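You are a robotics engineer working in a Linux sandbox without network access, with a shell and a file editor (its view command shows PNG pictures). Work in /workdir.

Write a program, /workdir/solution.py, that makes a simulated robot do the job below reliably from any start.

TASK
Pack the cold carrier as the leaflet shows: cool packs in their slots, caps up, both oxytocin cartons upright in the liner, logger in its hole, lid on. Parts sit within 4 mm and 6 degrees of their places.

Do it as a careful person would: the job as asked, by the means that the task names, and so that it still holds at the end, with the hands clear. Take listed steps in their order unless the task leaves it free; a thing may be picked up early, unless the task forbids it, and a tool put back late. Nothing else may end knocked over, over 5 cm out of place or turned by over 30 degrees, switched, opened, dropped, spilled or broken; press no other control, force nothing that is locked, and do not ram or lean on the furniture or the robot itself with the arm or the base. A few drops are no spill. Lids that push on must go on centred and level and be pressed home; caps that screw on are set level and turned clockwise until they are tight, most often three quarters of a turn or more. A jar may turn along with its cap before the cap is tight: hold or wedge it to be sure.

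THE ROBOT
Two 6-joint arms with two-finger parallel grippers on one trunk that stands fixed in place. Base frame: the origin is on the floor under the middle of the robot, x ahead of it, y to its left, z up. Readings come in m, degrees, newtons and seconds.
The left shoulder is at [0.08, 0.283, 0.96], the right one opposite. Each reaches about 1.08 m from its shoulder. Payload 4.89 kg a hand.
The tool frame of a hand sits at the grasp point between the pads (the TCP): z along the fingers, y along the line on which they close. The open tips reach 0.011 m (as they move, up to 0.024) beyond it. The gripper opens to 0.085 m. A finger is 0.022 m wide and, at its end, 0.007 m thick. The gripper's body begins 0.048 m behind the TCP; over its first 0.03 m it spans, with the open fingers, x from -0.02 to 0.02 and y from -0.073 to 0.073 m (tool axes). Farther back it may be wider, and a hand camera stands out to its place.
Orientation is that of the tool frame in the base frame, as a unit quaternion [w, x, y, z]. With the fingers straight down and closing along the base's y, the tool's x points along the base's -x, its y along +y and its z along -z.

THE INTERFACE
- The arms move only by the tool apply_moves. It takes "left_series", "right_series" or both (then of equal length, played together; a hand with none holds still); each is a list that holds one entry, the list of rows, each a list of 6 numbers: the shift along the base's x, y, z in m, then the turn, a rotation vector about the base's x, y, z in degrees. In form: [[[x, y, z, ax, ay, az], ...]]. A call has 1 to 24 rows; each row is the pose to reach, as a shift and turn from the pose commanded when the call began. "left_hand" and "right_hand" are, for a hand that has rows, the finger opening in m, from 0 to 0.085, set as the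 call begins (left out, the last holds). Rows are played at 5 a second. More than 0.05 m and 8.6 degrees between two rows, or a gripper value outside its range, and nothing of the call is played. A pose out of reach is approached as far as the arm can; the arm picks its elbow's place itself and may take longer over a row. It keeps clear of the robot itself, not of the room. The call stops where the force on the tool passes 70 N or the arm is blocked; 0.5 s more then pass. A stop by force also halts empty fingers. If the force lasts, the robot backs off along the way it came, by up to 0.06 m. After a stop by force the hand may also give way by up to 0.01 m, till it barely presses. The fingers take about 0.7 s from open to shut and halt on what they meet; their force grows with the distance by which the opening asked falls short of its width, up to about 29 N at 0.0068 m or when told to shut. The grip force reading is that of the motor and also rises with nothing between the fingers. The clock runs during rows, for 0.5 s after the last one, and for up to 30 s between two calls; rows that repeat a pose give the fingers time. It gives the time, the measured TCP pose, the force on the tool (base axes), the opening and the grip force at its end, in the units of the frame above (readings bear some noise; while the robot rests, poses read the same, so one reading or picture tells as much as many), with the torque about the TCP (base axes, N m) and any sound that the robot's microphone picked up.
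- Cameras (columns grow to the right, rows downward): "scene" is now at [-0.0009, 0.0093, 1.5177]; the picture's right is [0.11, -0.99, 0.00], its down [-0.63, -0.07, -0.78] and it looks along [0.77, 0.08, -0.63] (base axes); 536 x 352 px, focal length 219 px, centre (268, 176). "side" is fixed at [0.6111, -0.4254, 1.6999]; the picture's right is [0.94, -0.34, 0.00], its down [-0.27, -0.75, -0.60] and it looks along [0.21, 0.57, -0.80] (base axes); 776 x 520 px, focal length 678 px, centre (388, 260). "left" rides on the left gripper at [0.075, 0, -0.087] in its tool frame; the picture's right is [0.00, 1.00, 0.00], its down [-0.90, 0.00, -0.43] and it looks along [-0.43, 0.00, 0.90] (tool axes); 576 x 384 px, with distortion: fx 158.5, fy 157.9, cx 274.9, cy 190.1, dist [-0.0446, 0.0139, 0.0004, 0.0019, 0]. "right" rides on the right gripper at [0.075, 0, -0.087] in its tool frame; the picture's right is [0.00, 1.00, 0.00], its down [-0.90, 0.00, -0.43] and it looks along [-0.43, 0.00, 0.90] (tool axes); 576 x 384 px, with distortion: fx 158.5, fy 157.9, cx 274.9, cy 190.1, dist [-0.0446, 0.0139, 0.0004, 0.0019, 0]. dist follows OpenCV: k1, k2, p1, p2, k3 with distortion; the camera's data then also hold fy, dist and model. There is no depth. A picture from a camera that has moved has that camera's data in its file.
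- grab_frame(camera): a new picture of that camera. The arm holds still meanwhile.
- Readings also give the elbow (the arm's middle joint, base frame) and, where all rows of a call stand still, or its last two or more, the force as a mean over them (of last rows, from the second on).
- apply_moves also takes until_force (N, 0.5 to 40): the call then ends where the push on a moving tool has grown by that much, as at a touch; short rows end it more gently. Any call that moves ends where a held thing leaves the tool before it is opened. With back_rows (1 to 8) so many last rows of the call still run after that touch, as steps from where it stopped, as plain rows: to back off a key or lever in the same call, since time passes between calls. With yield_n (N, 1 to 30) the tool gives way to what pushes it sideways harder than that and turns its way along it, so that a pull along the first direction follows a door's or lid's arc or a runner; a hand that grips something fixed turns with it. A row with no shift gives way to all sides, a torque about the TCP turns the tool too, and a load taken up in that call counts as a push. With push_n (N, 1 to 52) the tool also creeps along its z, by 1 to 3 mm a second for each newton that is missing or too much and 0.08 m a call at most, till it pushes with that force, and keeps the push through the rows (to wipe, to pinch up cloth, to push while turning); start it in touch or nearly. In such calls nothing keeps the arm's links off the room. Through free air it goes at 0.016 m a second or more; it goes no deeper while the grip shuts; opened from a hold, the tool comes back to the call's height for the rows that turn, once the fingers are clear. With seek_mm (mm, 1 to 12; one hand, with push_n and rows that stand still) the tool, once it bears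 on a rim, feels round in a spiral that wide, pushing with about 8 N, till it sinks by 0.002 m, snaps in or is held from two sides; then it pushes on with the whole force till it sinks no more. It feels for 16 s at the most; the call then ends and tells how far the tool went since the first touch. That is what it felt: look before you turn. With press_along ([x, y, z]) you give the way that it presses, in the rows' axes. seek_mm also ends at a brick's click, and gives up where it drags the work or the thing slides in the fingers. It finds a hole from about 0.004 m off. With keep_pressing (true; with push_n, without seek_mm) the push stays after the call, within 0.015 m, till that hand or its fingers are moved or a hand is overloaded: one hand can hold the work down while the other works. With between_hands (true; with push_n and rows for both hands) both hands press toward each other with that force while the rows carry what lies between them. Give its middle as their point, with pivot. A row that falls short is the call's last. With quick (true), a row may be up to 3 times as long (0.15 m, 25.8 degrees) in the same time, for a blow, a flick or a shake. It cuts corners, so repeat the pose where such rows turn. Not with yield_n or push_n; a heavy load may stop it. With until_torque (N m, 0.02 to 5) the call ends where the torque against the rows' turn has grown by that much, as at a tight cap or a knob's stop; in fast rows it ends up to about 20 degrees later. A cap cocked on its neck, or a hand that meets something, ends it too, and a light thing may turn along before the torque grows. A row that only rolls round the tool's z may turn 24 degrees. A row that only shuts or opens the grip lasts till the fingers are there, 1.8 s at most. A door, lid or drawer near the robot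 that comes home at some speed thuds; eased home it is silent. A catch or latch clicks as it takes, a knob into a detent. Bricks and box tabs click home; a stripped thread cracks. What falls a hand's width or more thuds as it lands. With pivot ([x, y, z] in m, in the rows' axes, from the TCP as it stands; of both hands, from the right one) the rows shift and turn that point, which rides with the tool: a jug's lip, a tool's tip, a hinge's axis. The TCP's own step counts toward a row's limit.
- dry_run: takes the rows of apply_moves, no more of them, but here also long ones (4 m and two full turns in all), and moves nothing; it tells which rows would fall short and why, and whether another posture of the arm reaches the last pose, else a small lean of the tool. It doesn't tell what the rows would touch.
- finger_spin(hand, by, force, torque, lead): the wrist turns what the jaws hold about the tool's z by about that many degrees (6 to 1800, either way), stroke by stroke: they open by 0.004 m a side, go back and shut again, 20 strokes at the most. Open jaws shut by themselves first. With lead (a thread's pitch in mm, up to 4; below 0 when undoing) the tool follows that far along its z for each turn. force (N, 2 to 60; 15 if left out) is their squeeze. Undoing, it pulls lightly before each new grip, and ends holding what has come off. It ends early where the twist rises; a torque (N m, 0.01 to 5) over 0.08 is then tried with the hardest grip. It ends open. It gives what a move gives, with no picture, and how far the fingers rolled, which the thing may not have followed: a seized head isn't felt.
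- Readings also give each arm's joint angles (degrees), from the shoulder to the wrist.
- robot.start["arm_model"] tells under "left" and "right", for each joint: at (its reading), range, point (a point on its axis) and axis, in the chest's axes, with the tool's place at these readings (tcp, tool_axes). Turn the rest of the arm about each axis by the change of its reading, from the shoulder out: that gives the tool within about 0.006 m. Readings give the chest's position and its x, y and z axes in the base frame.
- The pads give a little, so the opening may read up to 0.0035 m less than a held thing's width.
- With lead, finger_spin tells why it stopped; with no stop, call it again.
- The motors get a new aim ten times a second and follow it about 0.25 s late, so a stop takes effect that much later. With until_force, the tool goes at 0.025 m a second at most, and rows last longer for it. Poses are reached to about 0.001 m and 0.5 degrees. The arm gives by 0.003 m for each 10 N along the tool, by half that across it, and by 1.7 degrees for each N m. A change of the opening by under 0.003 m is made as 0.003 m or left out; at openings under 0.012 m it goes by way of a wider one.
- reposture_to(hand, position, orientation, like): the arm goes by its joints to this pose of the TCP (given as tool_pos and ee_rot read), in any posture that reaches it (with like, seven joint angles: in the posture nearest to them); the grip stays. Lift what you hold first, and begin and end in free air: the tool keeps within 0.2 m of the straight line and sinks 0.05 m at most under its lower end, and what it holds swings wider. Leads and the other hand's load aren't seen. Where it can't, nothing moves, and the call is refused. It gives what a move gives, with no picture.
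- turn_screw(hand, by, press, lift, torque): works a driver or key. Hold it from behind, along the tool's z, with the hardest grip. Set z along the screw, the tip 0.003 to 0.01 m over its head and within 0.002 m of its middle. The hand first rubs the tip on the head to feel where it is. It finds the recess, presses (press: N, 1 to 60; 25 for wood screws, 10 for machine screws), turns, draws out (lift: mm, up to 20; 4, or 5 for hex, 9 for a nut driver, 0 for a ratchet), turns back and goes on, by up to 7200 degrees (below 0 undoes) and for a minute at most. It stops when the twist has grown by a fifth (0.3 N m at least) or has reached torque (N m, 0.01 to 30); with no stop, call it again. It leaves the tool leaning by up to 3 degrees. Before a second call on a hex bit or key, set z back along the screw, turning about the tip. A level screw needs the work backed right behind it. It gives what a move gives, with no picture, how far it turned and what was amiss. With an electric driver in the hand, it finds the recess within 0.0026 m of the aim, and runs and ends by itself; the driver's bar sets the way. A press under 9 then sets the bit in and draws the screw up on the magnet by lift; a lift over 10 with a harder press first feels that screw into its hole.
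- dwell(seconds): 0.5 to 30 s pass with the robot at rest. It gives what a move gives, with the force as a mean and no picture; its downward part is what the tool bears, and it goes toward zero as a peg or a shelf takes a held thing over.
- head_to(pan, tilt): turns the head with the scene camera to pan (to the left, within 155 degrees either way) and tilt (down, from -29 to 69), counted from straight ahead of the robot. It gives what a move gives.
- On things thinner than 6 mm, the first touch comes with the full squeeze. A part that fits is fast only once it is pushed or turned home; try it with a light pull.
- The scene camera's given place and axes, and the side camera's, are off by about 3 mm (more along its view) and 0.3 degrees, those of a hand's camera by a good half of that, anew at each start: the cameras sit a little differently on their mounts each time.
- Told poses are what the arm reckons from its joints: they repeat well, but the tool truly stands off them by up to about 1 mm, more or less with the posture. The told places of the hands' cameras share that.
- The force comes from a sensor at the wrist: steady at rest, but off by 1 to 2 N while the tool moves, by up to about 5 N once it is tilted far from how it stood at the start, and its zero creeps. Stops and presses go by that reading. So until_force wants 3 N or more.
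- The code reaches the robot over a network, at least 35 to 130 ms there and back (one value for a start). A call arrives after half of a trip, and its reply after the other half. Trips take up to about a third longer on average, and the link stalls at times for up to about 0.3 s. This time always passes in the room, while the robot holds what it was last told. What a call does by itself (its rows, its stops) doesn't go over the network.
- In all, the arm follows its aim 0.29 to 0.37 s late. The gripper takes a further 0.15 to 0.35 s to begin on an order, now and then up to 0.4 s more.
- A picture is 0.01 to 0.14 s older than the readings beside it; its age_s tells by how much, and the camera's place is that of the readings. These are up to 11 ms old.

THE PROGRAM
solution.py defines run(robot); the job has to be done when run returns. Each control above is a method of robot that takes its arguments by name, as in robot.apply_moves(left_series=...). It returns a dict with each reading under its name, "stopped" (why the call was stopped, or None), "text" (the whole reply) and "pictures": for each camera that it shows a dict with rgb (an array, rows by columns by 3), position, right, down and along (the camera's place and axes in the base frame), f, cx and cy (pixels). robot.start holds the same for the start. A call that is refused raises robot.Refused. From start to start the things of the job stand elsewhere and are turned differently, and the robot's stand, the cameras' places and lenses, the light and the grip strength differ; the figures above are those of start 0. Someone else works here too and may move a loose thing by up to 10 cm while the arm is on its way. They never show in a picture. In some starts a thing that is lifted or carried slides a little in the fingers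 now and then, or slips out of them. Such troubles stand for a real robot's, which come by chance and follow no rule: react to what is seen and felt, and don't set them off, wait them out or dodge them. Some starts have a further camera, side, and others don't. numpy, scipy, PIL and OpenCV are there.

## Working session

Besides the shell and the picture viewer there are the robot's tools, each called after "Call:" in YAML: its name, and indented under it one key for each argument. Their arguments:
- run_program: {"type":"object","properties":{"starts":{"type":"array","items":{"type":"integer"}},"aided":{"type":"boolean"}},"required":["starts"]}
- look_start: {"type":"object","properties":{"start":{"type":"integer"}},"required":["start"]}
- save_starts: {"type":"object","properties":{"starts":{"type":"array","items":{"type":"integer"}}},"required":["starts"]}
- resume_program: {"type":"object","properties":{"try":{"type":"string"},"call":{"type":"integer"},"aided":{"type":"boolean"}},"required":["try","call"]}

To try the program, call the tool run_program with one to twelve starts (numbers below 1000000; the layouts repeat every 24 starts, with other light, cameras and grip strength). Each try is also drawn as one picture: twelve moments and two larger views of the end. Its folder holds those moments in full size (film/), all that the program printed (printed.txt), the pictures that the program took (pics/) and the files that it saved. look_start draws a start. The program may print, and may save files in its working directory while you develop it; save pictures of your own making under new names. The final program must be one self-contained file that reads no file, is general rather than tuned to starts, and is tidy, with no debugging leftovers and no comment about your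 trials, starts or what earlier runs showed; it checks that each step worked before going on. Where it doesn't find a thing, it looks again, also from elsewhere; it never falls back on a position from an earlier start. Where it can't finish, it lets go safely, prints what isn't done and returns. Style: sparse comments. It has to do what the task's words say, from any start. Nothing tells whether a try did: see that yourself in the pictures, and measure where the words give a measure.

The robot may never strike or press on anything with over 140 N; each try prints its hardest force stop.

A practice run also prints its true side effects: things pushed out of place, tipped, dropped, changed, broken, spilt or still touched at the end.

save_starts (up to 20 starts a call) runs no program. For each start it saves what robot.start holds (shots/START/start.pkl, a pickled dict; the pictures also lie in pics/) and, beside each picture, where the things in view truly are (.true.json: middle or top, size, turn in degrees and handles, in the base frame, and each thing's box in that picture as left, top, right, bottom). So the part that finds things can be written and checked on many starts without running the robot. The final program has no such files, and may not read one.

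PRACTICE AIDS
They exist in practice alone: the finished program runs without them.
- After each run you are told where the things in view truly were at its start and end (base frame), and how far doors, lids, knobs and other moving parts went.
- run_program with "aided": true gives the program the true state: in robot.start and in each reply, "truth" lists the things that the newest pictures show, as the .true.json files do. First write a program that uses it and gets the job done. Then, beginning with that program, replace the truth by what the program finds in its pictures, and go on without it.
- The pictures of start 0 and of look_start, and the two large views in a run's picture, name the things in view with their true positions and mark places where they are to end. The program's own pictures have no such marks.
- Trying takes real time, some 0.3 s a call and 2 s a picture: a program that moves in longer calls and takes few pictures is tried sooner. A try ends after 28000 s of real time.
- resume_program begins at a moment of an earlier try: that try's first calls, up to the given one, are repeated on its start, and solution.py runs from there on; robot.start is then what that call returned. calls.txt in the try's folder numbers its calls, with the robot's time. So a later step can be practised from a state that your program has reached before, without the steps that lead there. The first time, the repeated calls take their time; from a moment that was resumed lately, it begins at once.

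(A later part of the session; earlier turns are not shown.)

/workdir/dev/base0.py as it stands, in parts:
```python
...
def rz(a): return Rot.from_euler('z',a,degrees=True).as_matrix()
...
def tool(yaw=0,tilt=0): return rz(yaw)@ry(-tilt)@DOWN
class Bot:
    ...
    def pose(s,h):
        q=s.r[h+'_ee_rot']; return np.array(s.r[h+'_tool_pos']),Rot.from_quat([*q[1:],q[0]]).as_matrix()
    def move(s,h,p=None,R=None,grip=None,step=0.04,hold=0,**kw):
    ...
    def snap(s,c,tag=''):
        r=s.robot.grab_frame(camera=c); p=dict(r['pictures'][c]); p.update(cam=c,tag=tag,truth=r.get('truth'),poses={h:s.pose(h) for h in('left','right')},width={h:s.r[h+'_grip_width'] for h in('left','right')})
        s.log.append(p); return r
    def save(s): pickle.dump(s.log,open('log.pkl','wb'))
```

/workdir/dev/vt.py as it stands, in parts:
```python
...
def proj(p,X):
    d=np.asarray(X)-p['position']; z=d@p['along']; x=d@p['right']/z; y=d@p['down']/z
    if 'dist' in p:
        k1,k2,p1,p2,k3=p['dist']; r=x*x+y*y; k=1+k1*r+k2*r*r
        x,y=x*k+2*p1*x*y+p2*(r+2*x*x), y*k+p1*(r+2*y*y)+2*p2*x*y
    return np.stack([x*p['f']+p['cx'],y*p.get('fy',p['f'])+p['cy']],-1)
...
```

View /workdir/view/a.png

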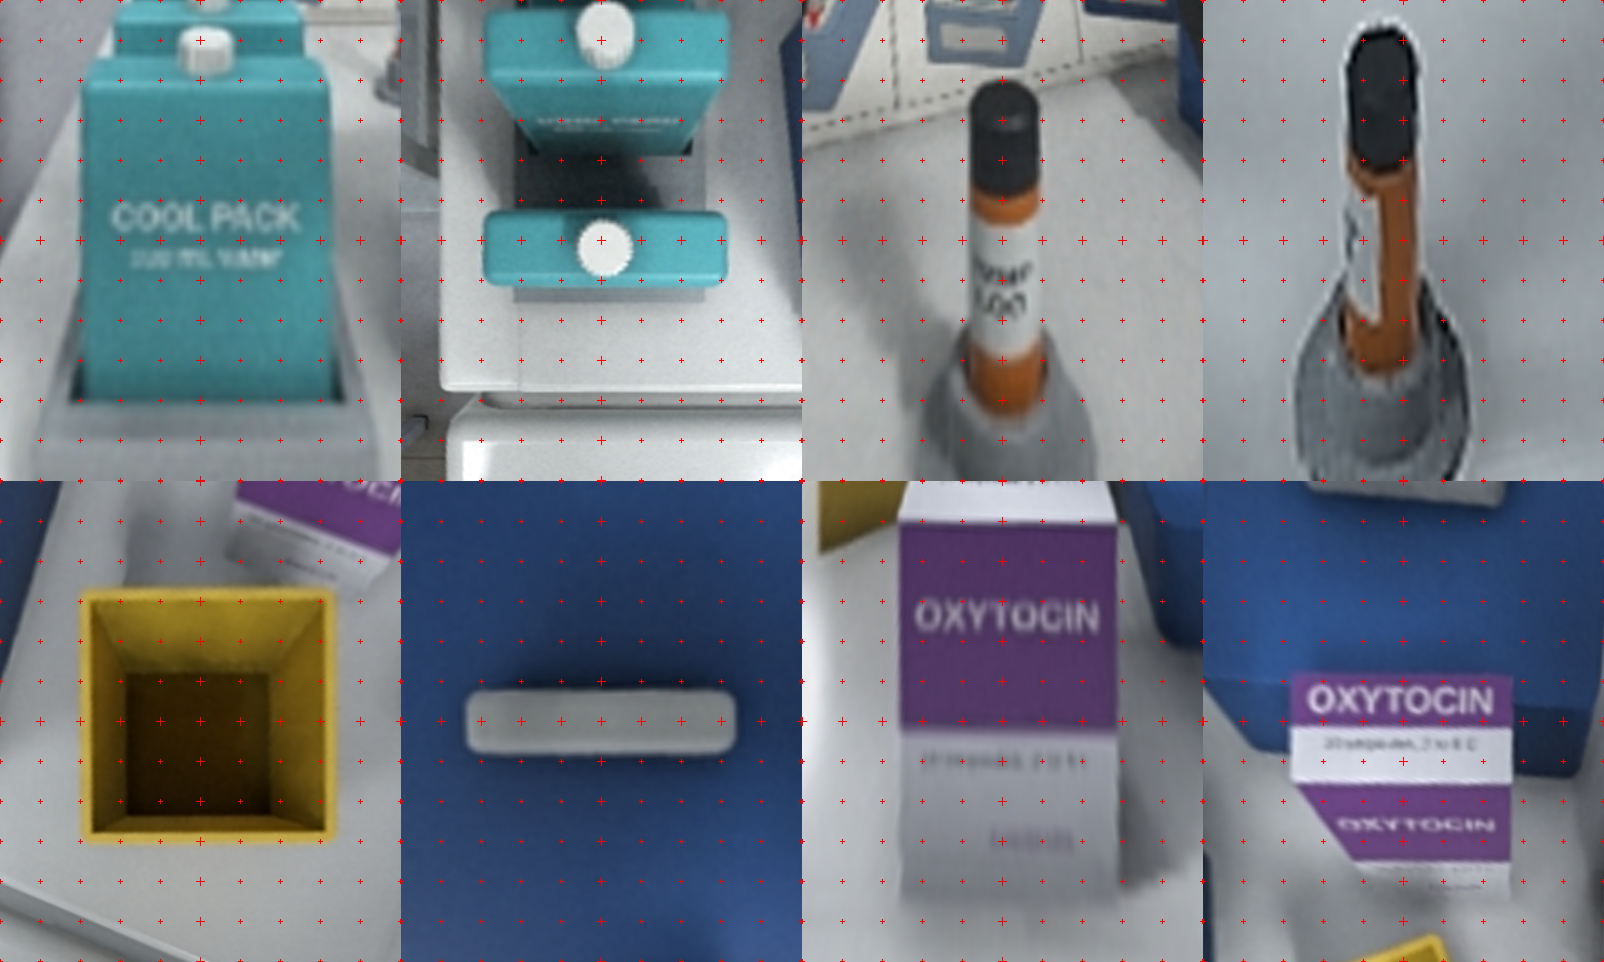

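View /workdir/view/b.png

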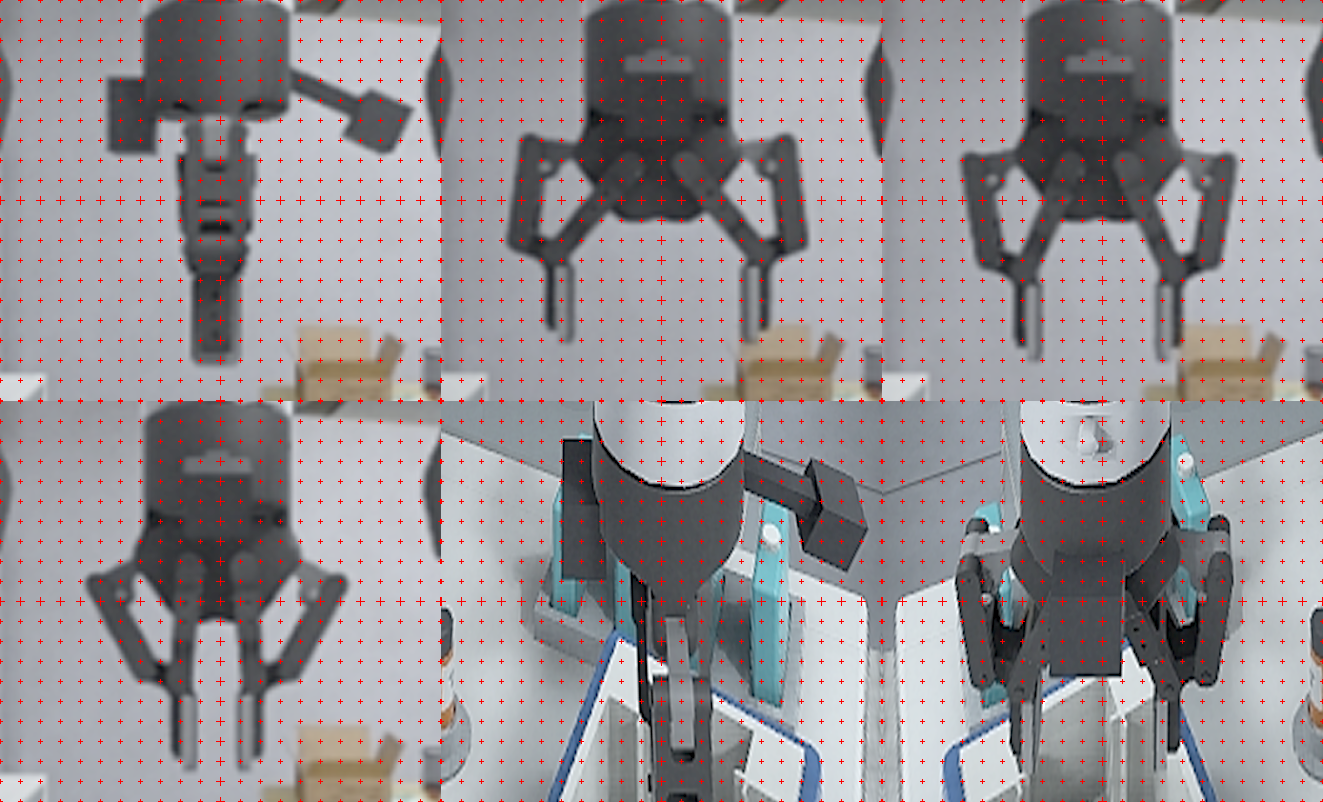

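```bash
cd /workdir; cat > dev/p1_geometry.py <<'E'
"""Pack the cold carrier: cool packs, liner, cartons, logger, lid.

Each hand camera is calibrated on the carrier. Parts are found by colour and located by
fitting their outlines; grips are chosen for reach and clearance; each part is measured
again in the fingers, lowered by touch and checked in its seat.
"""
import itertools

import cv2
import numpy as np
from scipy.optimize import least_squares
from scipy.spatial.transform import Rotation

MM = 0.001
X, Y, Z = np.eye(3)
DOWN = np.diag([-1.0, 1.0, -1.0, 1.0])


# ---------------------------------------------------------------- poses

def frame(rot=np.eye(3), pos=(0, 0, 0)):
    t = np.eye(4)
    t[:3, :3], t[:3, 3] = rot, pos
    return t


def shift(x=0.0, y=0.0, z=0.0):
    return frame(pos=(x, y, z))


def turn(axis, degrees):
    return twist(np.r_[0, 0, 0, np.asarray(axis) * np.radians(degrees)])


def twist(v):
    return frame(cv2.Rodrigues(np.array(v[3:], float))[0], v[:3])


def inv(t):
    return frame(t[:3, :3].T, -t[:3, :3].T @ t[:3, 3])


def place(t, points):
    return points @ t[:3, :3].T + t[:3, 3]


def rotvec(rot):
    return Rotation.from_matrix(rot[:3, :3]).as_rotvec()


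def angle(a, b):
    return np.degrees(np.arccos(np.clip(np.dot(a, b), -1, 1)))


def heading(v):
    return np.degrees(np.arctan2(v[1], v[0]))


def unit(v):
    return v / np.maximum(np.linalg.norm(v, axis=-1, keepdims=True), 1e-12)


def raised(t, dz):
    return shift(z=dz) @ t


def at_height(t, z):
    return raised(t, z - t[2, 3])


class Boxes:
    """Oriented boxes, each given as (pose of the middle, half sizes)."""

    def __init__(self, boxes):
        self.rot = np.array([t[:3, :3] for t, _ in boxes]).reshape(-1, 3, 3)
        self.mid = np.array([t[:3, 3] for t, _ in boxes]).reshape(-1, 3)
        self.half = np.array([h for _, h in boxes]).reshape(-1, 3)

    def local(self, points):
        return (points[None] - self.mid[:, None]) @ self.rot

    def distance(self, points):
        if not len(self.mid):
            return np.ones(len(points))
        d = np.abs(self.local(points)) - self.half[:, None]
        outside = np.sqrt((np.maximum(d, 0) ** 2).sum(2))
        return (outside + np.minimum(d.max(2), 0)).min(0)

    def hide(self, eye, points, slack=1.5 * MM):
        """Which points lie behind a box, seen from eye."""
        if not len(self.mid):
            return np.zeros(len(points), bool)
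        rays = points - eye
        start = self.local(eye[None])
        step = unit(rays)[None] @ self.rot
        step = np.where(np.abs(step) < 1e-9, 1e-9, step)
        a = (-self.half[:, None] - start) / step
        b = (self.half[:, None] - start) / step
        enter, leave = np.minimum(a, b).max(2), np.maximum(a, b).min(2)
        return ((enter < leave) & (enter > 0) & (enter < np.linalg.norm(rays, axis=1) - slack)).any(0)


def box(x0, x1, y0, y1, z0, z1):
    """A box from its limits in millimetres."""
    lo, hi = np.array([x0, y0, z0]) * MM, np.array([x1, y1, z1]) * MM
    return frame(pos=(lo + hi) / 2), np.abs(hi - lo) / 2


def post(sx, sy, z0, z1):
    return box(-sx / 2, sx / 2, -sy / 2, sy / 2, z0, z1)


def moved(t, boxes, grow=0.0):
    return [(t @ m, h + grow) for m, h in boxes]


def skin(block, pitch):
    """Points on the faces of a box, with their normals and the area each stands for."""
    t, half = block
    points, normals, areas = [], [], []
    for k in range(3):
        i, j = (k + 1) % 3, (k + 2) % 3
        ni, nj = (max(1, int(np.ceil(2 * half[a] / pitch))) for a in (i, j))
        for side, u, v in itertools.product((-1, 1), range(ni), range(nj)):
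            p = np.zeros(3)
            p[[i, j, k]] = (2 * u + 1) / ni - 1, (2 * v + 1) / nj - 1, side
            points.append(p * half)
            normals.append(side * t[:3, k])
            areas.append(4 * half[i] * half[j] / (ni * nj))
    return place(t, np.array(points)), np.array(normals), np.array(areas)


def shell(block, pitch):
    """Points on the faces, edges and corners of a box."""
    t, half = block
    axes = [np.linspace(-1, 1, int(np.ceil(2 * h / pitch)) + 1) for h in half]
    grid = np.stack(np.meshgrid(*axes), -1).reshape(-1, 3)
    return place(t, grid[np.abs(grid).max(1) > 0.999] * half)


def hull(sx, sy, z0, z1, corner=0.0, edge=0.0, at=(0, 0)):
    """Vertices of a box with rounded upright corners and rounded top and bottom edges (mm)."""
    quarter = np.radians(np.linspace(0, 90, 7 if corner else 1))
    rings = np.radians(np.linspace(0, 90, 4 if edge else 1))
    points = []
    for a, b, qx, qy in itertools.product(quarter, rings, (-1, 1), (-1, 1)):
        r = corner - edge + edge * np.cos(b)
        x = at[0] + qx * (sx / 2 - corner + r * np.cos(a))
        y = at[1] + qy * (sy / 2 - corner + r * np.sin(a))
        rise = edge * (1 - np.sin(b))
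        points += [(x, y, z0 + rise), (x, y, z1 - rise)]
    return np.array(points) * MM


def rod(diameter, z0, z1, edge=0.0, at=(0, 0)):
    return hull(diameter, diameter, z0, z1, diameter / 2, edge, at)

E
cat > dev/p3_vision.py <<'E'

# ---------------------------------------------------------------- seeing

HUES = {"teal": (163, 198, 0.25), "blue": (203, 240, 0.38), "purple": (255, 320, 0.2),
        "yellow": (35, 62, 0.45), "orange": (8, 33, 0.42)}


def ramp(v, lo, hi):
    return np.clip((v - lo) / (hi - lo), 0, 1)


def colour_maps(rgb):
    """White-balanced picture and, for each colour, how surely a pixel shows it."""
    img = rgb.astype(np.float32)
    top, low = img.max(2), img.min(2)
    pale = (top - low < 0.3 * top) & (top < 250)
    pale &= top >= np.percentile(top[pale], 70)
    img /= np.median(img[pale], axis=0)
    hue, sat, val = cv2.split(cv2.cvtColor(cv2.GaussianBlur(img, (0, 0), 0.6), cv2.COLOR_RGB2HSV))
    maps = {name: ramp(hue, lo - 4, lo + 2) * ramp(hue, hi + 4, hi - 2) * ramp(sat, s - 0.08, s + 0.08)
            * ramp(sat * val, 0.03, 0.07) for name, (lo, hi, s) in HUES.items()}
    plain = 1 - np.minimum(sum(maps.values()), 1)
    maps["dark"] = plain * ramp(val, 0.42, 0.3)
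    maps["white"] = plain * ramp(val, 0.3, 0.42)
    return img, maps


def sample(img, uv):
    uv = uv.astype(np.float32)
    return cv2.remap(img, uv[..., 0], uv[..., 1], cv2.INTER_LINEAR, borderMode=cv2.BORDER_REPLICATE)


class View:
    """A picture, its camera's pose and the robot's parts that stand in its way."""

    def __init__(self, pic, mount=np.eye(4)):
        u, _, vt = np.linalg.svd(np.array([pic["right"], pic["down"], pic["along"]], float).T)
        self.told = frame(u @ vt, pic["position"])
        self.pose = self.told @ mount
        self.focal = np.array([pic["f"], pic.get("fy", pic["f"])])
        self.centre = np.array([pic["cx"], pic["cy"]])
        self.dist = np.array(pic.get("dist", np.zeros(5)), float)
        self.img, self.maps = colour_maps(pic["rgb"])
        self.size = np.array(self.img.shape[1::-1])
        self.blind = np.zeros(self.img.shape[:2], np.float32)

    @property
    def eye(self):
        return self.pose[:3, 3]

    def local(self, points):
        return (points - self.eye) @ self.pose[:3, :3]

    def lens(self, c):
        depth = np.maximum(c[..., 2], 5 * MM)
        x, y = c[..., 0] / depth, c[..., 1] / depth
        k1, k2, p1, p2, k3 = self.dist
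        r = x * x + y * y
        k = 1 + r * (k1 + r * (k2 + r * k3))
        bent = (x * k + 2 * p1 * x * y + p2 * (r + 2 * x * x), y * k + p1 * (r + 2 * y * y) + 2 * p2 * x * y)
        return np.stack(bent, -1) * self.focal + self.centre

    def project(self, points):
        return self.lens(self.local(points))

    def rays(self, uv):
        k = np.array([[self.focal[0], 0, self.centre[0]], [0, self.focal[1], self.centre[1]], [0, 0, 1]])
        flat = cv2.undistortPoints(np.array(uv, float).reshape(-1, 1, 2), k, self.dist).reshape(-1, 2)
        return unit(np.c_[flat, np.ones(len(flat))]) @ self.pose[:3, :3].T

    def inside(self, uv, margin=3):
        return ((uv > margin) & (uv < self.size - 1 - margin)).all(-1)

    def cover(self, boxes, grow=0):
        """Mask of the pixels that these boxes cover."""
        mask = np.zeros(self.img.shape[:2], np.uint8)
        for block in boxes:
            c = self.local(shell(block, max(block[1].max() / 2, MM)))
            c = c[c[:, 2] > 8 * MM]
            if len(c) > 2:
                uv = np.clip(self.lens(c), -3000, 3000)
                cv2.fillConvexPoly(mask, cv2.convexHull(np.round(uv).astype(np.int32)), 1)
        return cv2.dilate(mask, np.ones((2 * grow + 1,) * 2, np.uint8)).astype(np.float32)

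    def outline(self, points, spacing):
        """Evenly spaced points on the outline of a convex body, and the outward image normals there."""
        c = self.local(points)
        if c[:, 2].min() < 10 * MM:
            return np.zeros((0, 3)), np.zeros((0, 2))
        ring = cv2.convexHull((c[:, :2] / c[:, 2:]).astype(np.float32), returnPoints=False)[:, 0]
        a, b = points[ring], points[np.roll(ring, -1)]
        side = self.project(b) - self.project(a)
        length = np.linalg.norm(side, axis=1)
        ends = np.cumsum(length)
        s = np.arange(spacing / 2, ends[-1], max(min(spacing, ends[-1] / 24), ends[-1] / 300, 0.5))
        i = np.searchsorted(ends, s)
        near = [np.searchsorted(ends, (s + d) % ends[-1]) for d in (-1.5, 1.5)]
        straight = (unit(side[near[0]]) * unit(side[near[1]])).sum(1) > 0.7
        p = b[i] + (a[i] - b[i]) * ((ends[i] - s) / length[i])[:, None]
        along = unit(self.project(p + 1e-4 * unit(b[i] - a[i])) - self.project(p))
        return p[straight], np.c_[along[:, 1], -along[:, 0]][straight]

    def edge(self, uv, normal, inner, outer, reach):
        """Distance along each normal to where colour inner gives way, and whether it does."""
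        steps = np.arange(-reach - 2, reach + 2.01, 0.5)
        line = uv[:, None] + steps[None, :, None] * normal[:, None]
        own = sample(self.maps[inner], line)
        other = sample(self.maps[outer], line) if outer else 1 - own
        rgb = sample(self.img, line)
        jump = np.linalg.norm(rgb[:, 6:-2] - rgb[:, 2:-6], axis=2)
        fits = np.minimum(own[:, :-8] + own[:, 1:-7], other[:, 8:] + other[:, 7:-1]) / 2
        score = ramp(fits, 0.3, 0.7) * np.sqrt(jump) / (1 + (steps[4:-4] / (reach + 1)) ** 2)
        best = score.argmax(1)
        rows = np.arange(len(uv))
        found = (fits[rows, best] > 0.45) & (jump[rows, best] > 0.04)
        d = steps[4:-4][best]
        window = np.linspace(-2, 2, 9)
        for _ in range(3):
            rgb = sample(self.img, uv[:, None] + (d[:, None] + window)[..., None] * normal[:, None])
            span = rgb[:, 0] - rgb[:, -1]
            share = ((rgb - rgb[:, -1:]) * span[:, None]).sum(2) / np.maximum((span ** 2).sum(1), 1e-6)[:, None]
            d = d + np.clip((np.clip(share, -0.2, 1.2).sum(1) - 0.5) / 2 - 2, -0.7, 0.7)
        return d, found


class Match:
    """Model points paired with the edges found for them in one view."""

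    def __init__(self, view, model, pose, others, reach):
        self.view, self.tried = view, 0
        rows = [np.zeros((0, 8))]
        eye = place(inv(pose), view.eye)
        for n, (points, inner, outer, facing) in enumerate(model.outlines):
            if facing is not None and unit(eye - points[0]) @ facing < 0.15:
                continue
            p, normal = view.outline(place(pose, points), 2.5)
            if not len(p):
                continue
            uv = view.project(p)
            local = place(inv(pose), p)
            keep = view.inside(uv) & (sample(view.blind, uv[None])[0] < 0.5)
            keep &= ~others.hide(view.eye, p) & ~model.cores[n].hide(eye, local)
            if not keep.any():
                continue
            local, uv, normal = local[keep], uv[keep], normal[keep]
            d, found = view.edge(uv, normal, inner, outer, reach)
            self.tried += len(uv) * (n in model.sure)
            rows.append(np.c_[local, uv + d[:, None] * normal, normal, np.full(len(d), n)][found])
        rows = np.vstack(rows)
        self.points, self.uv, self.normal, self.part = rows[:, :3], rows[:, 3:5], rows[:, 5:7], rows[:, 7]

    def error(self, pose, camera=None):
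        camera = self.view.pose if camera is None else camera
        return ((self.view.lens(place(inv(camera) @ pose, self.points)) - self.uv) * self.normal).sum(1)

E
cat > dev/dims.py <<'E'
import sys, pickle
exec(open('/workdir/dev/p1_geometry.py').read()); exec(open('/workdir/dev/p3_vision.py').read())
from vt import tile
np.set_printoptions(precision=3,suppress=True,linewidth=160)
class M: pass
def carrier(q):
    m=M(); a,zb,c,e,hx,hd,W=q
    m.outlines=[(hull(a,a,zb,94),'white','blue',None),(hull(W,W,0,zb,c,e),'blue',None,None),(rod(hd,94,94,at=(hx,-hx)),'dark','white',Z)]
    m.cores=[Boxes([post(144,144,0,zb-1)]),Boxes([post(a,a,zb,94)]),Boxes([])]; m.sure=(0,1); return m
def pack(q):
    m=M(); w,t,h,r,cd,H=q
    m.outlines=[(hull(w,t,0,h,r,r),'teal',None,None),(rod(cd,h,H,0.5),'white','teal',None)]
    m.cores=[Boxes([post(18,18,h,H+1),post(90,40,0,22)]),Boxes([])]; m.sure=(0,); return m
def liner(q):
    m=M(); m.outlines=[(hull(q[0],q[0],0,q[1],q[2]),'yellow',None,None)]; m.cores=[Boxes([])]; m.sure=(0,); return m
def carton(q):
    m=M(); w,t,h,zb,yb=q
    m.outlines=[(hull(w,t,zb,h),'purple',None,None),(hull(w,t/2+yb,h,h,at=(0,-(t/2-yb)/2)),'white','purple',Z)]; m.cores=[Boxes([])]*2; m.sure=(0,); return m
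def lid(q):
    m=M(); W,h,c,e,hl,hw,H,r=q
    m.outlines=[(hull(W,W,0,h,c,e),'blue',None,None),(hull(hl,hw,h-2,H,r,r),'white','blue',None)]; m.cores=[Boxes([post(72,20,h,H+1)]),Boxes([post(140,140,0,h+3)])]; m.sure=(0,); return m
def logger(q):
    m=M(); d,zc,H,dc,e=q
    m.outlines=[(rod(d,0,zc),'orange','white',None),(rod(dc,zc,H,e),'dark',None,None)]; m.cores=[Boxes([post(28,28,0,20),post(18,18,zc,H)]),Boxes([])]; m.sure=(0,); return m
P=lambda x,y,z,a: shift(x,y,z)@turn(Z,a)
OBJ={'carrier':(carrier,[130,86,8,2,49,20,148],[P(.738,.085,.85,-84)]),
 'pack':(pack,[64,20,98,3,14,106],[P(x,.2433,.854,-90) for x in(.703,.755,.807,.859)]),
 'liner':(liner,[66,86,1.],[P(.723,-.078,.85,-67)]),
 'carton':(carton,[57,28,100,48,0],[P(.797,-.17,.85,2),P(.815,-.085,.85,-87)]),
 'lid':(lid,[148,48,8,2,68,16,72,3],[P(.932,-.071,.85,-92)]),
 'logger':(logger,[18,64,84,18,2],[P(.919,.125,.854,-118)])}
SZ={'carrier':(148,148,94),'pack':(64,20,100),'liner':(66,66,86),'carton':(57,28,100),'lid':(148,148,48),'logger':(18,18,84)}
L=pickle.load(open('/workdir/runs/005_start0/log.pkl','rb'))+pickle.load(open('/workdir/runs/004_start0/log.pkl','rb'))
L=[p for p in L if p['cam'] in('left','right') and p['tag'] not in('grip','fingers')]
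V=[View(p) for p in L]
for v in V:
    m=np.zeros(v.blind.shape,np.uint8); cv2.fillPoly(m,[np.array([[0,384],[0,370],[115,250],[170,245],[205,205],[228,210],[228,280],[322,280],[322,205],[345,205],[385,245],[440,250],[576,375],[576,384]])],1); v.blind=m.astype(np.float32)
mount={'left':np.zeros(7),'right':np.zeros(7)}
dims={k:np.array(o[1],float) for k,o in OBJ.items()}; poses={(k,i):t for k,o in OBJ.items() for i,t in enumerate(o[2])}
f0=V[0].focal.copy()
free=sys.argv[1]=='1'
fixed={'carrier':[6],'pack':[],'liner':[],'carton':[],'lid':[0],'logger':[]}
for it,reach in enumerate((6,4,3,2,2,2)):
    for v,p in zip(V,L): v.pose=v.told@twist(mount[p['cam']][:6]); v.focal=f0*(1+mount[p['cam']][6])
    ms=[]
    for key,t in poses.items():
        others=Boxes([b for k2,t2 in poses.items() if k2!=key for b in moved(t2,[post(*SZ[k2[0]][:2],0,SZ[k2[0]][2])],0.002)])
        mod=OBJ[key[0]][0](dims[key[0]])
        for v,p in zip(V,L):
            if np.linalg.norm(v.eye-t[:3,3]-[0,0,0.08])>0.24 or angle(unit(t[:3,3]-v.eye),v.pose[:3,2])>50: continue
            m=Match(v,mod,t,others,reach)
            if len(m.points)<20: continue
            # derivative of each point by the dims: nearest hull vertices
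            J=np.zeros((len(m.points),3,len(dims[key[0]])))
            for j in range(J.shape[2]):
                q=dims[key[0]].copy(); q[j]+=0.01; m2=OBJ[key[0]][0](q)
                for n,o in enumerate(mod.outlines):
                    s=m.part==n
                    if not s.any(): continue
                    pts=o[0]; c=v.local(place(t,pts)); ring=cv2.convexHull((c[:,:2]/c[:,2:]).astype(np.float32),returnPoints=False)[:,0]
                    a,b=ring,np.roll(ring,-1); ab=pts[b]-pts[a]; u=np.clip(((m.points[s][:,None]-pts[a])*ab).sum(2)/np.maximum((ab*ab).sum(1),1e-14),0,1)
                    e=np.linalg.norm(pts[a]+u[...,None]*ab-m.points[s][:,None],axis=2).argmin(1); u=u[np.arange(len(e)),e][:,None]
                    D=(m2.outlines[n][0]-pts)/0.01; J[s,:,j]=D[a[e]]*(1-u)+D[b[e]]*u
            ms.append((key,p['cam'],m,J))
    keys=list(poses); ks=list(dims); off=np.cumsum([14+4*len(keys)]+[len(dims[k]) for k in ks])
    def unpack(x):
        mo={'left':mount['left']+x[:7]*1e-3,'right':mount['right']+x[7:14]*1e-3}
        po={k:poses[k]@twist(np.r_[x[14+4*i:17+4*i],0,0,x[17+4*i]]*1e-3) for i,k in enumerate(keys)}
        return mo,po,{k:x[off[i]:off[i+1]] for i,k in enumerate(ks)}
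    def res(x):
        mo,po,dd=unpack(x); out=[]
        for key,c,m,J in ms:
            m.view.focal=f0*(1+mo[c][6])
            out.append(((m.view.lens(place(inv(m.view.told@twist(mo[c][:6]))@po[key],m.points+J@dd[key[0]]))-m.uv)*m.normal).sum(1))
        out=np.concatenate(out); out=np.sign(out)*0.4*np.sqrt(np.log1p((out/0.4)**2))
        pri=[(po[k][2,3]-po[keys[0]][2,3]-(OBJ[k[0]][2][0][2,3]-.85))*3e4 for k in keys]
        pri+=list(x*0.02)+[mo[c][6]*(0 if free else 1e5) for c in mo]
        for k in ks: pri+=list((dims[k]+dd[k]-OBJ[k][1])*0.2)
        return np.r_[out,pri]
    r=least_squares(res,np.zeros(off[-1]),max_nfev=6,diff_step=None)
    mount,poses,dd=unpack(r.x)
    for k in ks: dims[k]=dims[k]+dd[k]
    print(it,len(r.fun),r.fun.std())
print({k:np.r_[m[:3]*1e3,np.degrees(m[3:6]),m[6]*100] for k,m in mount.items()})
for k in dims: print(k,dims[k])
for k,t in poses.items(): print(k,t[:3,3]*1e3,heading(t[:3,0]))
pickle.dump((mount,dims,poses),open('/workdir/dims.pkl','wb'))
for key,c,m,J in ms:
    if key[0]=='carrier':
        i=V.index(m.view)
        def r1(x): return m.error(twist(np.r_[x[:3]*1e-3,0,0,0])@poses[key]@twist([0,0,0,0,0,np.radians(x[3])]))
        r=least_squares(r1,np.zeros(4),loss='cauchy',f_scale=0.4); q,Q=L[i]['poses'][c]
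        print(i,c,len(m.points),m.tried,r.x,np.median(np.abs(r.fun)).round(2),[np.median(r.fun[m.part==n]).round(2) for n in range(3) if (m.part==n).any()],'cam-tool',(m.view.told[:3,3]-q-Q@[0.075,0,-0.087])*1e3)
E
cd dev; time python3 dims.py 1; python3 dims.py 0 | head -24
```

```text
0 17018 0.33624430095217234
1 16483 0.3087040810874074
2 16328 0.2935242344540224
3 16213 0.2835762359057403
4 16207 0.2834460156895109
5 16206 0.28334642655369163
{'left': array([ 0.86 ,  1.067, -0.562, -0.026,  0.121,  0.109,  0.081]), 'right': array([ 0.414, -0.753, -3.427,  0.01 ,  0.175, -0.194, -0.709])}
carrier [127.841  85.734   7.614  -0.385  48.557  19.698 146.715]
pack [ 63.738  19.642  97.976   3.802  13.586 105.755]
liner [65.686 85.442  2.163]
carton [56.867 28.056 99.801 45.543  0.18 ]
lid [149.215  46.808   8.832   0.441  70.628  16.179  72.047   4.882]
logger [17.548 64.584 84.104 17.41   2.129]
('carrier', 0) [737.331  85.166 849.71 ] -83.92228875019535
('pack', 0) [701.922 244.193 853.715] -89.82763004204034
('pack', 1) [753.917 243.889 853.711] -90.35252095384153
('pack', 2) [805.9   243.527 853.704] -90.20137806645748
('pack', 3) [857.997 243.313 853.711] -90.31669825205383
('liner', 0) [722.826 -78.342 849.708] -66.67792069876374
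('carton', 0) [ 797.659 -171.107  849.706] 1.781241696105341
('carton', 1) [814.688 -85.631 849.714] -87.12331087476086
('lid', 0) [932.819 -71.18  849.71 ] -91.7987384036179
('logger', 0) [918.463 126.011 853.71 ] -118.05784286848191
1 left 470 487 [ 0.332 -0.094  0.062  0.01 ] 0.11 [np.float64(0.06), np.float64(-0.07), np.float64(-0.12)] cam-tool [-0.1  0.6 -0.2]
2 left 380 362 [-0.111 -0.222 -0.019 -0.044] 0.09 [np.float64(-0.09), np.float64(0.07), np.float64(0.18)] cam-tool [-0.1  0.7  0.1]
3 left 363 443 [ 0.077 -0.12   0.086 -0.017] 0.12 [np.float64(0.03), np.float64(-0.03), np.float64(-0.05)] cam-tool [-0.212  0.77  -0.218]
4 left 374 477 [ 0.274  0.111 -0.346 -0.015] 0.08 [np.float64(-0.03), np.float64(0.04), np.float64(0.16)] cam-tool [ 0.1    1.    -0.345]
5 left 329 371 [-0.097  0.089  0.135 -0.007] 0.1 [np.float64(0.01), np.float64(-0.0), np.float64(0.1)] cam-tool [-0.38   0.762  0.063]
6 left 382 447 [-0.108  0.026  0.154 -0.012] 0.1 [np.float64(-0.01), np.float64(0.01), np.float64(0.08)] cam-tool [-0.346  0.773  0.123]
7 left 330 392 [ 0.069  0.095 -0.113 -0.103] 0.07 [np.float64(-0.01), np.float64(0.03), np.float64(0.09)] cam-tool [-0.294  0.716 -0.129]
8 left 317 358 [-0.041 -0.091 -0.018 -0.007] 0.11 [np.float64(0.03), np.float64(0.0), np.float64(-0.02)] cam-tool [-0.446  0.588 -0.229]
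9 left 431 449 [-0.31   0.13   0.306 -0.031] 0.13 [np.float64(0.04), np.float64(-0.03), np.float64(0.08)] cam-tool [-0.448  0.5   -0.1  ]
10 left 360 481 [-0.017  0.106 -0.044  0.001] 0.06 [np.float64(0.01), np.float64(0.01), np.float64(0.08)] cam-tool [-0.337  0.979 -0.246]
12 left 201 299 [ 0.307 -0.183 -0.228 -0.03 ] 0.15 [np.float64(0.05), np.float64(-0.03), np.float64(-0.18)] cam-tool [-0.408  0.78   0.299]
13 left 318 396 [-0.047  0.047 -0.115  0.004] 0.11 [np.float64(-0.07), np.float64(0.06)] cam-tool [-0.526  0.926 -0.15 ]
16 left 116 334 [ 0.252 -0.357 -0.193  0.042] 0.28 [np.float64(-0.36), np.float64(0.1), np.float64(0.15)] cam-tool [-0.356  0.758 -0.245]
19 right 294 394 [ 0.044 -0.288  0.267  0.089] 0.1 [np.float64(-0.03), np.float64(0.03), np.float64(-0.19)] cam-tool [ 0.125 -0.102 -0.349]
26 left 491 473 [-0.124  0.105 -0.086 -0.004] 0.09 [np.float64(-0.0), np.float64(0.02), np.float64(0.01)] cam-tool [-0.674  0.9   -0.05 ]
27 left 480 482 [-0.026 -0.029 -0.154  0.012] 0.09 [np.float64(0.01), np.float64(0.02), np.float64(-0.01)] cam-tool [-0.395  0.939 -0.3  ]
28 left 417 468 [-0.225 -0.101  0.069 -0.031] 0.13 [np.float64(0.05), np.float64(-0.02), np.float64(0.02)] cam-tool [-0.646  0.8    0.   ]
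29 left 496 483 [-0.011  0.102 -0.007 -0.006] 0.11 [np.float64(0.01), np.float64(-0.01), np.float64(0.05)] cam-tool [-0.333  1.126 -0.061]
30 left 445 471 [-0.064 -0.107  0.15  -0.007] 0.13 [np.float64(0.04), np.float64(-0.05), np.float64(0.06)] cam-tool [-0.154  0.3   -0.1  ]
31 left 475 502 [-0.103  0.144  0.001  0.022] 0.11 [np.float64(0.08), np.float64(-0.08), np.float64(-0.04)] cam-tool [-0.549  0.824 -0.099]
32 left 440 502 [ 0.154  0.058  0.202 -0.009] 0.12 [np.float64(0.06), np.float64(-0.04), np.float64(0.04)] cam-tool [-0.277  0.577 -0.106]
34 left 284 364 [ 0.048 -0.118  0.148 -0.006] 0.12 [np.float64(-0.15), np.float64(0.09), np.float64(-0.04)] cam-tool [-0.301  0.8   -0.2  ]
35 left 202 282 [ 0.24  -0.039  0.013  0.039] 0.17 [np.float64(-0.13), np.float64(0.08)] cam-tool [ 0.099  0.8   -0.5  ]
38 right 228 351 [ 0.352 -0.634  0.502  0.073] 0.16 [np.float64(0.02), np.float64(0.15), np.float64(-0.19)] cam-tool [ 0.7 -0.5 -0.7]
0 17018 0.33708001597328735
1 16467 0.30923254958105023
2 16326 0.2939965700055043
3 16214 0.2837650432881774
4 16209 0.2841364974994974
5 16210 0.28399058983696257
{'left': array([ 0.855,  1.074, -0.487, -0.025,  0.123,  0.11 ,  0.   ]), 'right': array([ 0.488, -0.565, -4.208,  0.073,  0.167, -0.194, -0.   ])}
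carrier [127.853  85.719   7.443  -0.583  48.556  19.694 146.351]
pack [ 63.746  19.645  97.973   3.807  13.581 105.745]
liner [65.656 85.485  2.108]
carton [56.911 28.069 99.817 45.479  0.061]
lid [149.091  46.705   8.823   0.69   70.533  16.165  72.194   5.171]
logger [17.539 64.531 84.139 17.409  2.216]
('carrier', 0) [737.332  85.166 849.727] -83.92164140032263
('pack', 0) [701.919 244.192 853.732] -89.83350927329435
('pack', 1) [753.915 243.897 853.729] -90.36076854296107
('pack', 2) [805.903 243.534 853.721] -90.18969330317286
('pack', 3) [858.009 243.309 853.727] -90.34066935698226
('liner', 0) [722.859 -78.296 849.726] -66.66153331005079
('carton', 0) [ 797.62  -170.988  849.722] 1.6928792186088528
('carton', 1) [814.603 -85.574 849.733] -87.1092575353274
('lid', 0) [932.874 -71.13  849.727] -91.80467733441598
('logger', 0) [918.485 126.016 853.727] -118.05454402035065
1 left 470 487 [ 0.341 -0.093  0.059  0.01 ] 0.11 [np.float64(0.06), np.float64(-0.07), np.float64(-0.12)] cam-tool [-0.1  0.6 -0.2]
real	0m37.918s
user	0m44.625s
sys	0m0.748s
```

```bash
cd /workdir; cat dev/base0.py > solution.py; cat >> solution.py <<'E'
def run(robot):
    b=Bot(robot)
    OFF={'left':np.array([-0.35,0.78,-0.1])*1e-3,'right':np.array([0.2,-0.5,-0.3])*1e-3}
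    C=np.array([.73733,.08517,.85]); RC=rz(-83.92)
    def go(h,p,R=None,**k):
        p=np.array(p)-OFF[h]; return b.move(h,p,R,**k)
    def tr(name):
        r=robot.grab_frame(camera='side'); print('   TRUTH',[(t['centre'],t['yaw'],t['tilt'],t['foot_top_z']) for t in r['truth'] if name in t['name']])
    def pp(h,name,xy,z,yaw,tilt,w_open,w_shut,w_rel,slot,yaw2,zs,zrel,zt=1.07):
        R=tool(yaw,tilt); go(h,[*xy,zt],R,grip=w_open,hold=2); b.snap(h,'hover')
        go(h,[*xy,z+0.04]); go(h,[*xy,z],until_force=6,hold=2); b.snap(h,'at')
        b.move(h,grip=w_shut,hold=5); b.snap(h,'shut')
        go(h,[*xy,z+0.03],step=0.015); go(h,[*xy,zt],hold=2); b.snap(h,'lifted')
        t=C+RC@np.array([*slot,0])*1e-3
        go(h,[t[0],t[1],zt],tool(yaw2,tilt),hold=2); go(h,[t[0],t[1],zs],hold=3); b.snap(h,'above'); tr(name)
        r=go(h,[t[0],t[1],zrel],until_force=5,hold=2); print(r['text'][-200:]); b.snap(h,'in'); tr(name)
        r=b.move(h,grip=w_rel,hold=5); print(r['text'][-200:]); tr(name)
        go(h,[t[0],t[1],1.03],hold=2); b.snap(h,'after')
    b.move('right',[0.5,-0.4,1.15])
    # pack body top 0.952; tips 18 mm past the TCP at this width
    pp('left','pack',(.70192,.24419),0.950,0,0,0.08,0.055,0.072,(0,47),6.08,1.048,0.966)
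    pp('left','pack',(.75392,.24390),0.950,0,15,0.08,0.055,0.072,(0,-47),6.08,1.048,0.968)
    pp('left','pack',(.80590,.24353),0.956,-90,0,0.036,0.01,0.028,(47,0),6.08,1.054,0.972)
    pp('left','pack',(.85801,.24331),0.950,0,15,0.08,0.055,0.072,(-47,0),-83.92,1.048,0.974,1.06)
    b.move('left',[0.55,0.4,1.15],tool(0,0),grip=0.085)
    b.move('right',[0.65,-0.15,1.1])
    pp('right','liner',(.72286,-.0783),0.938,23.3,15,0.025,0.05,0.025,(0,0),6.08,1.06,0.93)
    pp('right','carton',(.79762,-.1710),0.950,91.7,20,0.075,0.048,0.065,(0,14.5),6.08,1.072,0.978,1.075)
    pp('right','carton',(.8146,-.0856),0.950,2.9,20,0.075,0.048,0.065,(0,-14.5),6.08,1.072,0.978,1.075)
    b.move('right',[0.5,-0.3,1.15],tool(0,0),grip=0.085)
    b.move('left',[0.75,0.2,1.1],tool(-30,20))
    pp('left','logger',(.91849,.1260),0.944,-38.9,25,0.035,0.005,0.026,(48.56,-48.56),-38.9,1.06,0.97,1.06)
    b.move('left',[0.55,0.4,1.15],tool(0,0),grip=0.085)
    b.move('right',[0.7,-0.15,1.1],tool(0,25))
    pp('right','lid',(.93287,-.07113),0.917,-1.8,32,0.085,0.06,0.085,(0,0),6.08,1.045,0.99,1.045)
    b.save()
E
```

```text
(no output)
```

Call:
run_program:
  starts: [0]
  aided: true

```text
start 0: the program ran to its end; ended at 232 s after 196 calls; force stops 0; side effects: none; picture: runs/006_start0/film.png
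truly, at the start (base frame, m): cold carrier middle [0.738, 0.085, 0.897], turned -84.0 degrees; cool pack middle [0.703, 0.244, 0.907], turned -90.0 degrees; cool pack middle [0.755, 0.243, 0.907], turned -90.0 degrees; cool pack middle [0.807, 0.243, 0.907], turned -90.0 degrees; cool pack middle [0.859, 0.243, 0.907], turned -90.0 degrees; liner cup middle [0.723, -0.078, 0.893], turned -67.0 degrees; purple oxytocin carton middle [0.797, -0.17, 0.9], turned 2.0 degrees; purple oxytocin carton middle [0.815, -0.085, 0.9], turned -87.0 degrees; temperature logger middle [0.919, 0.125, 0.896], turned -118.0 degrees; carrier lid middle [0.932, -0.071, 0.886], turned -92.0 degrees; cool pack stand middle [0.781, 0.243, 0.862], turned -90.0 degrees
truly, at the end (base frame, m): cold carrier middle [0.727, 0.043, 0.897], turned -101.0 degrees; cool pack middle [0.774, 0.033, 0.917], turned -101.0 degrees; cool pack middle [0.681, 0.051, 0.917], turned -101.0 degrees; cool pack middle [0.732, 0.052, 0.917], turned -27.0 degrees; cool pack middle [0.731, 0.131, 0.903], turned 175.0 degrees; liner cup middle [0.709, -0.159, 0.893], turned -65.0 degrees; purple oxytocin carton middle [0.848, 0.22, 0.888], turned -18.0 degrees; temperature logger middle [0.71, 0.021, 0.896], turned -21.0 degrees; carrier lid middle [0.577, 0.251, 0.876], turned 86.0 degrees; cool pack stand middle [0.781, 0.247, 0.862], turned -92.0 degrees; logger stand middle [0.919, 0.125, 0.861], turned -118.0 degrees; leaflet middle [1.102, 0.032, 0.997], turned -89.0 degrees
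. ] [ 0.   -0.34  0.  ] F [0.4, -0.4, 0.0] T [0.06, 0.04, 0.02] w 0.0853 0.0 None
right t 209.3 p [ 0.6997 -0.1493  1.1003] err [-0.3  0.7  0.3] [-0.2   0.04 -0.16] F [0.6, -1.4, 0.0] T [0.18, 0.07, 0.1] w 0.0853 0.1 None
right t 211.8 p [ 0.9325 -0.0704  1.0451] err [-0.2  0.2 -0.2] [-0.07 -0.3  -0.48] F [0.7, -1.6, 0.4] T [0.2, 0.11, 0.11] w 0.0853 0.1 None
right t 213.3 p [ 0.9321 -0.0704  0.9573] err [-0.6  0.2  0. ] [ 0.04 -0.41 -0.45] F [0.7, -1.7, 0.9] T [0.22, 0.14, 0.12] w 0.0853 0.0 None
right t 216.0 p [ 0.9321 -0.0702  0.9175] err [-0.6  0.4  0.2] [ 0.01 -0.3  -0.34] F [0.9, -1.6, 0.7] T [0.21, 0.16, 0.12] w 0.0853 0.2 None
right t 218.4 p [ 0.9322 -0.0704  0.9182] err [-0.5  0.2  0.9] [-0.07 -0.52 -0.48] F [0.4, -1.9, 2.3] T [0.39, 0.15, 0.19] w 0.0699 26.5 None
right t 219.8 p [ 0.9321 -0.0705  0.9469] err [-0.6  0.1 -0.4] [ 0.01 -0.3  -0.34] F [0.2, -1.7, -1.6] T [0.22, 0.03, 0.11] w 0.0699 26.6 None
right t 221.5 p [ 0.9328 -0.0707  1.0451] err [ 0.1 -0.1 -0.2] [-0.07 -0.3  -0.48] F [0.6, -1.7, -1.3] T [0.21, 0.08, 0.11] w 0.0699 26.2 None
right t 224.2 p [0.7369 0.0855 1.0454] err [-0.2 -0.2  0.1] [ 0.06 -0.08 -0.46] F [1.2, -1.8, -0.8] T [0.22, 0.19, 0.14] w 0.0699 26.4 None
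right t 225.7 p [0.7369 0.0855 1.0453] err [-0.2 -0.2  0. ] [ 0.06 -0.08 -0.46] F [1.3, -1.8, -0.8] T [0.21, 0.22, 0.14] w 0.0699 25.8 None
   TRUTH [([0.737, 0.085, 1.013], -84.0, 0, [0.977, 1.05])]
right t 227.5 p [0.7369 0.0852 1.0304] err [-0.2 -0.5 40.1] [-0.05 -0.08 -0.49] F [0.6, -1.7, -0.4] T [0.14, 0.16, 0.12] w 0.0699 25.7 stopped in row 1 (right hand): the force on the tool changed by as much as was asked; the commanded pose now lies on the row's line, as far along as the tool got
0.0, 1.0]]
head pan, tilt: [6.2, 39.1]
stopped in row 1 (right hand): the force on the tool changed by as much as was asked; the commanded pose now lies on the row's line, as far along as the tool got
   TRUTH [([0.737, 0.085, 0.998], -84.0, 0, [0.962, 1.035])]
right t 230.0 p [0.7371 0.086  1.0305] err [0.2 0.8 0.1] [0.11 0.01 0.03] F [0.9, -1.6, 0.9] T [0.2, 0.17, 0.13] w 0.0853 0.0 None
949]
right joints allow a turn about the tool's z of: [150.0, -190.0]
chest position: [-0.0, 0.0001, 0.9601]
chest axes: [[1.0, 0.0, 0.0], [0.0, 1.0, 0.0], [0.0, 0.0, 1.0]]
head pan, tilt: [6.2, 39.1]
   TRUTH [([0.632, 0.253, 0.886], 69.0, 178, [0.846, 0.925])]
right t 231.5 p [0.7371 0.086  1.0305] err [-0.   0.3  0.2] [0.11 0.01 0.03] F [0.7, -1.7, 0.8] T [0.21, 0.14, 0.14] w 0.0853 0.0 None
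```

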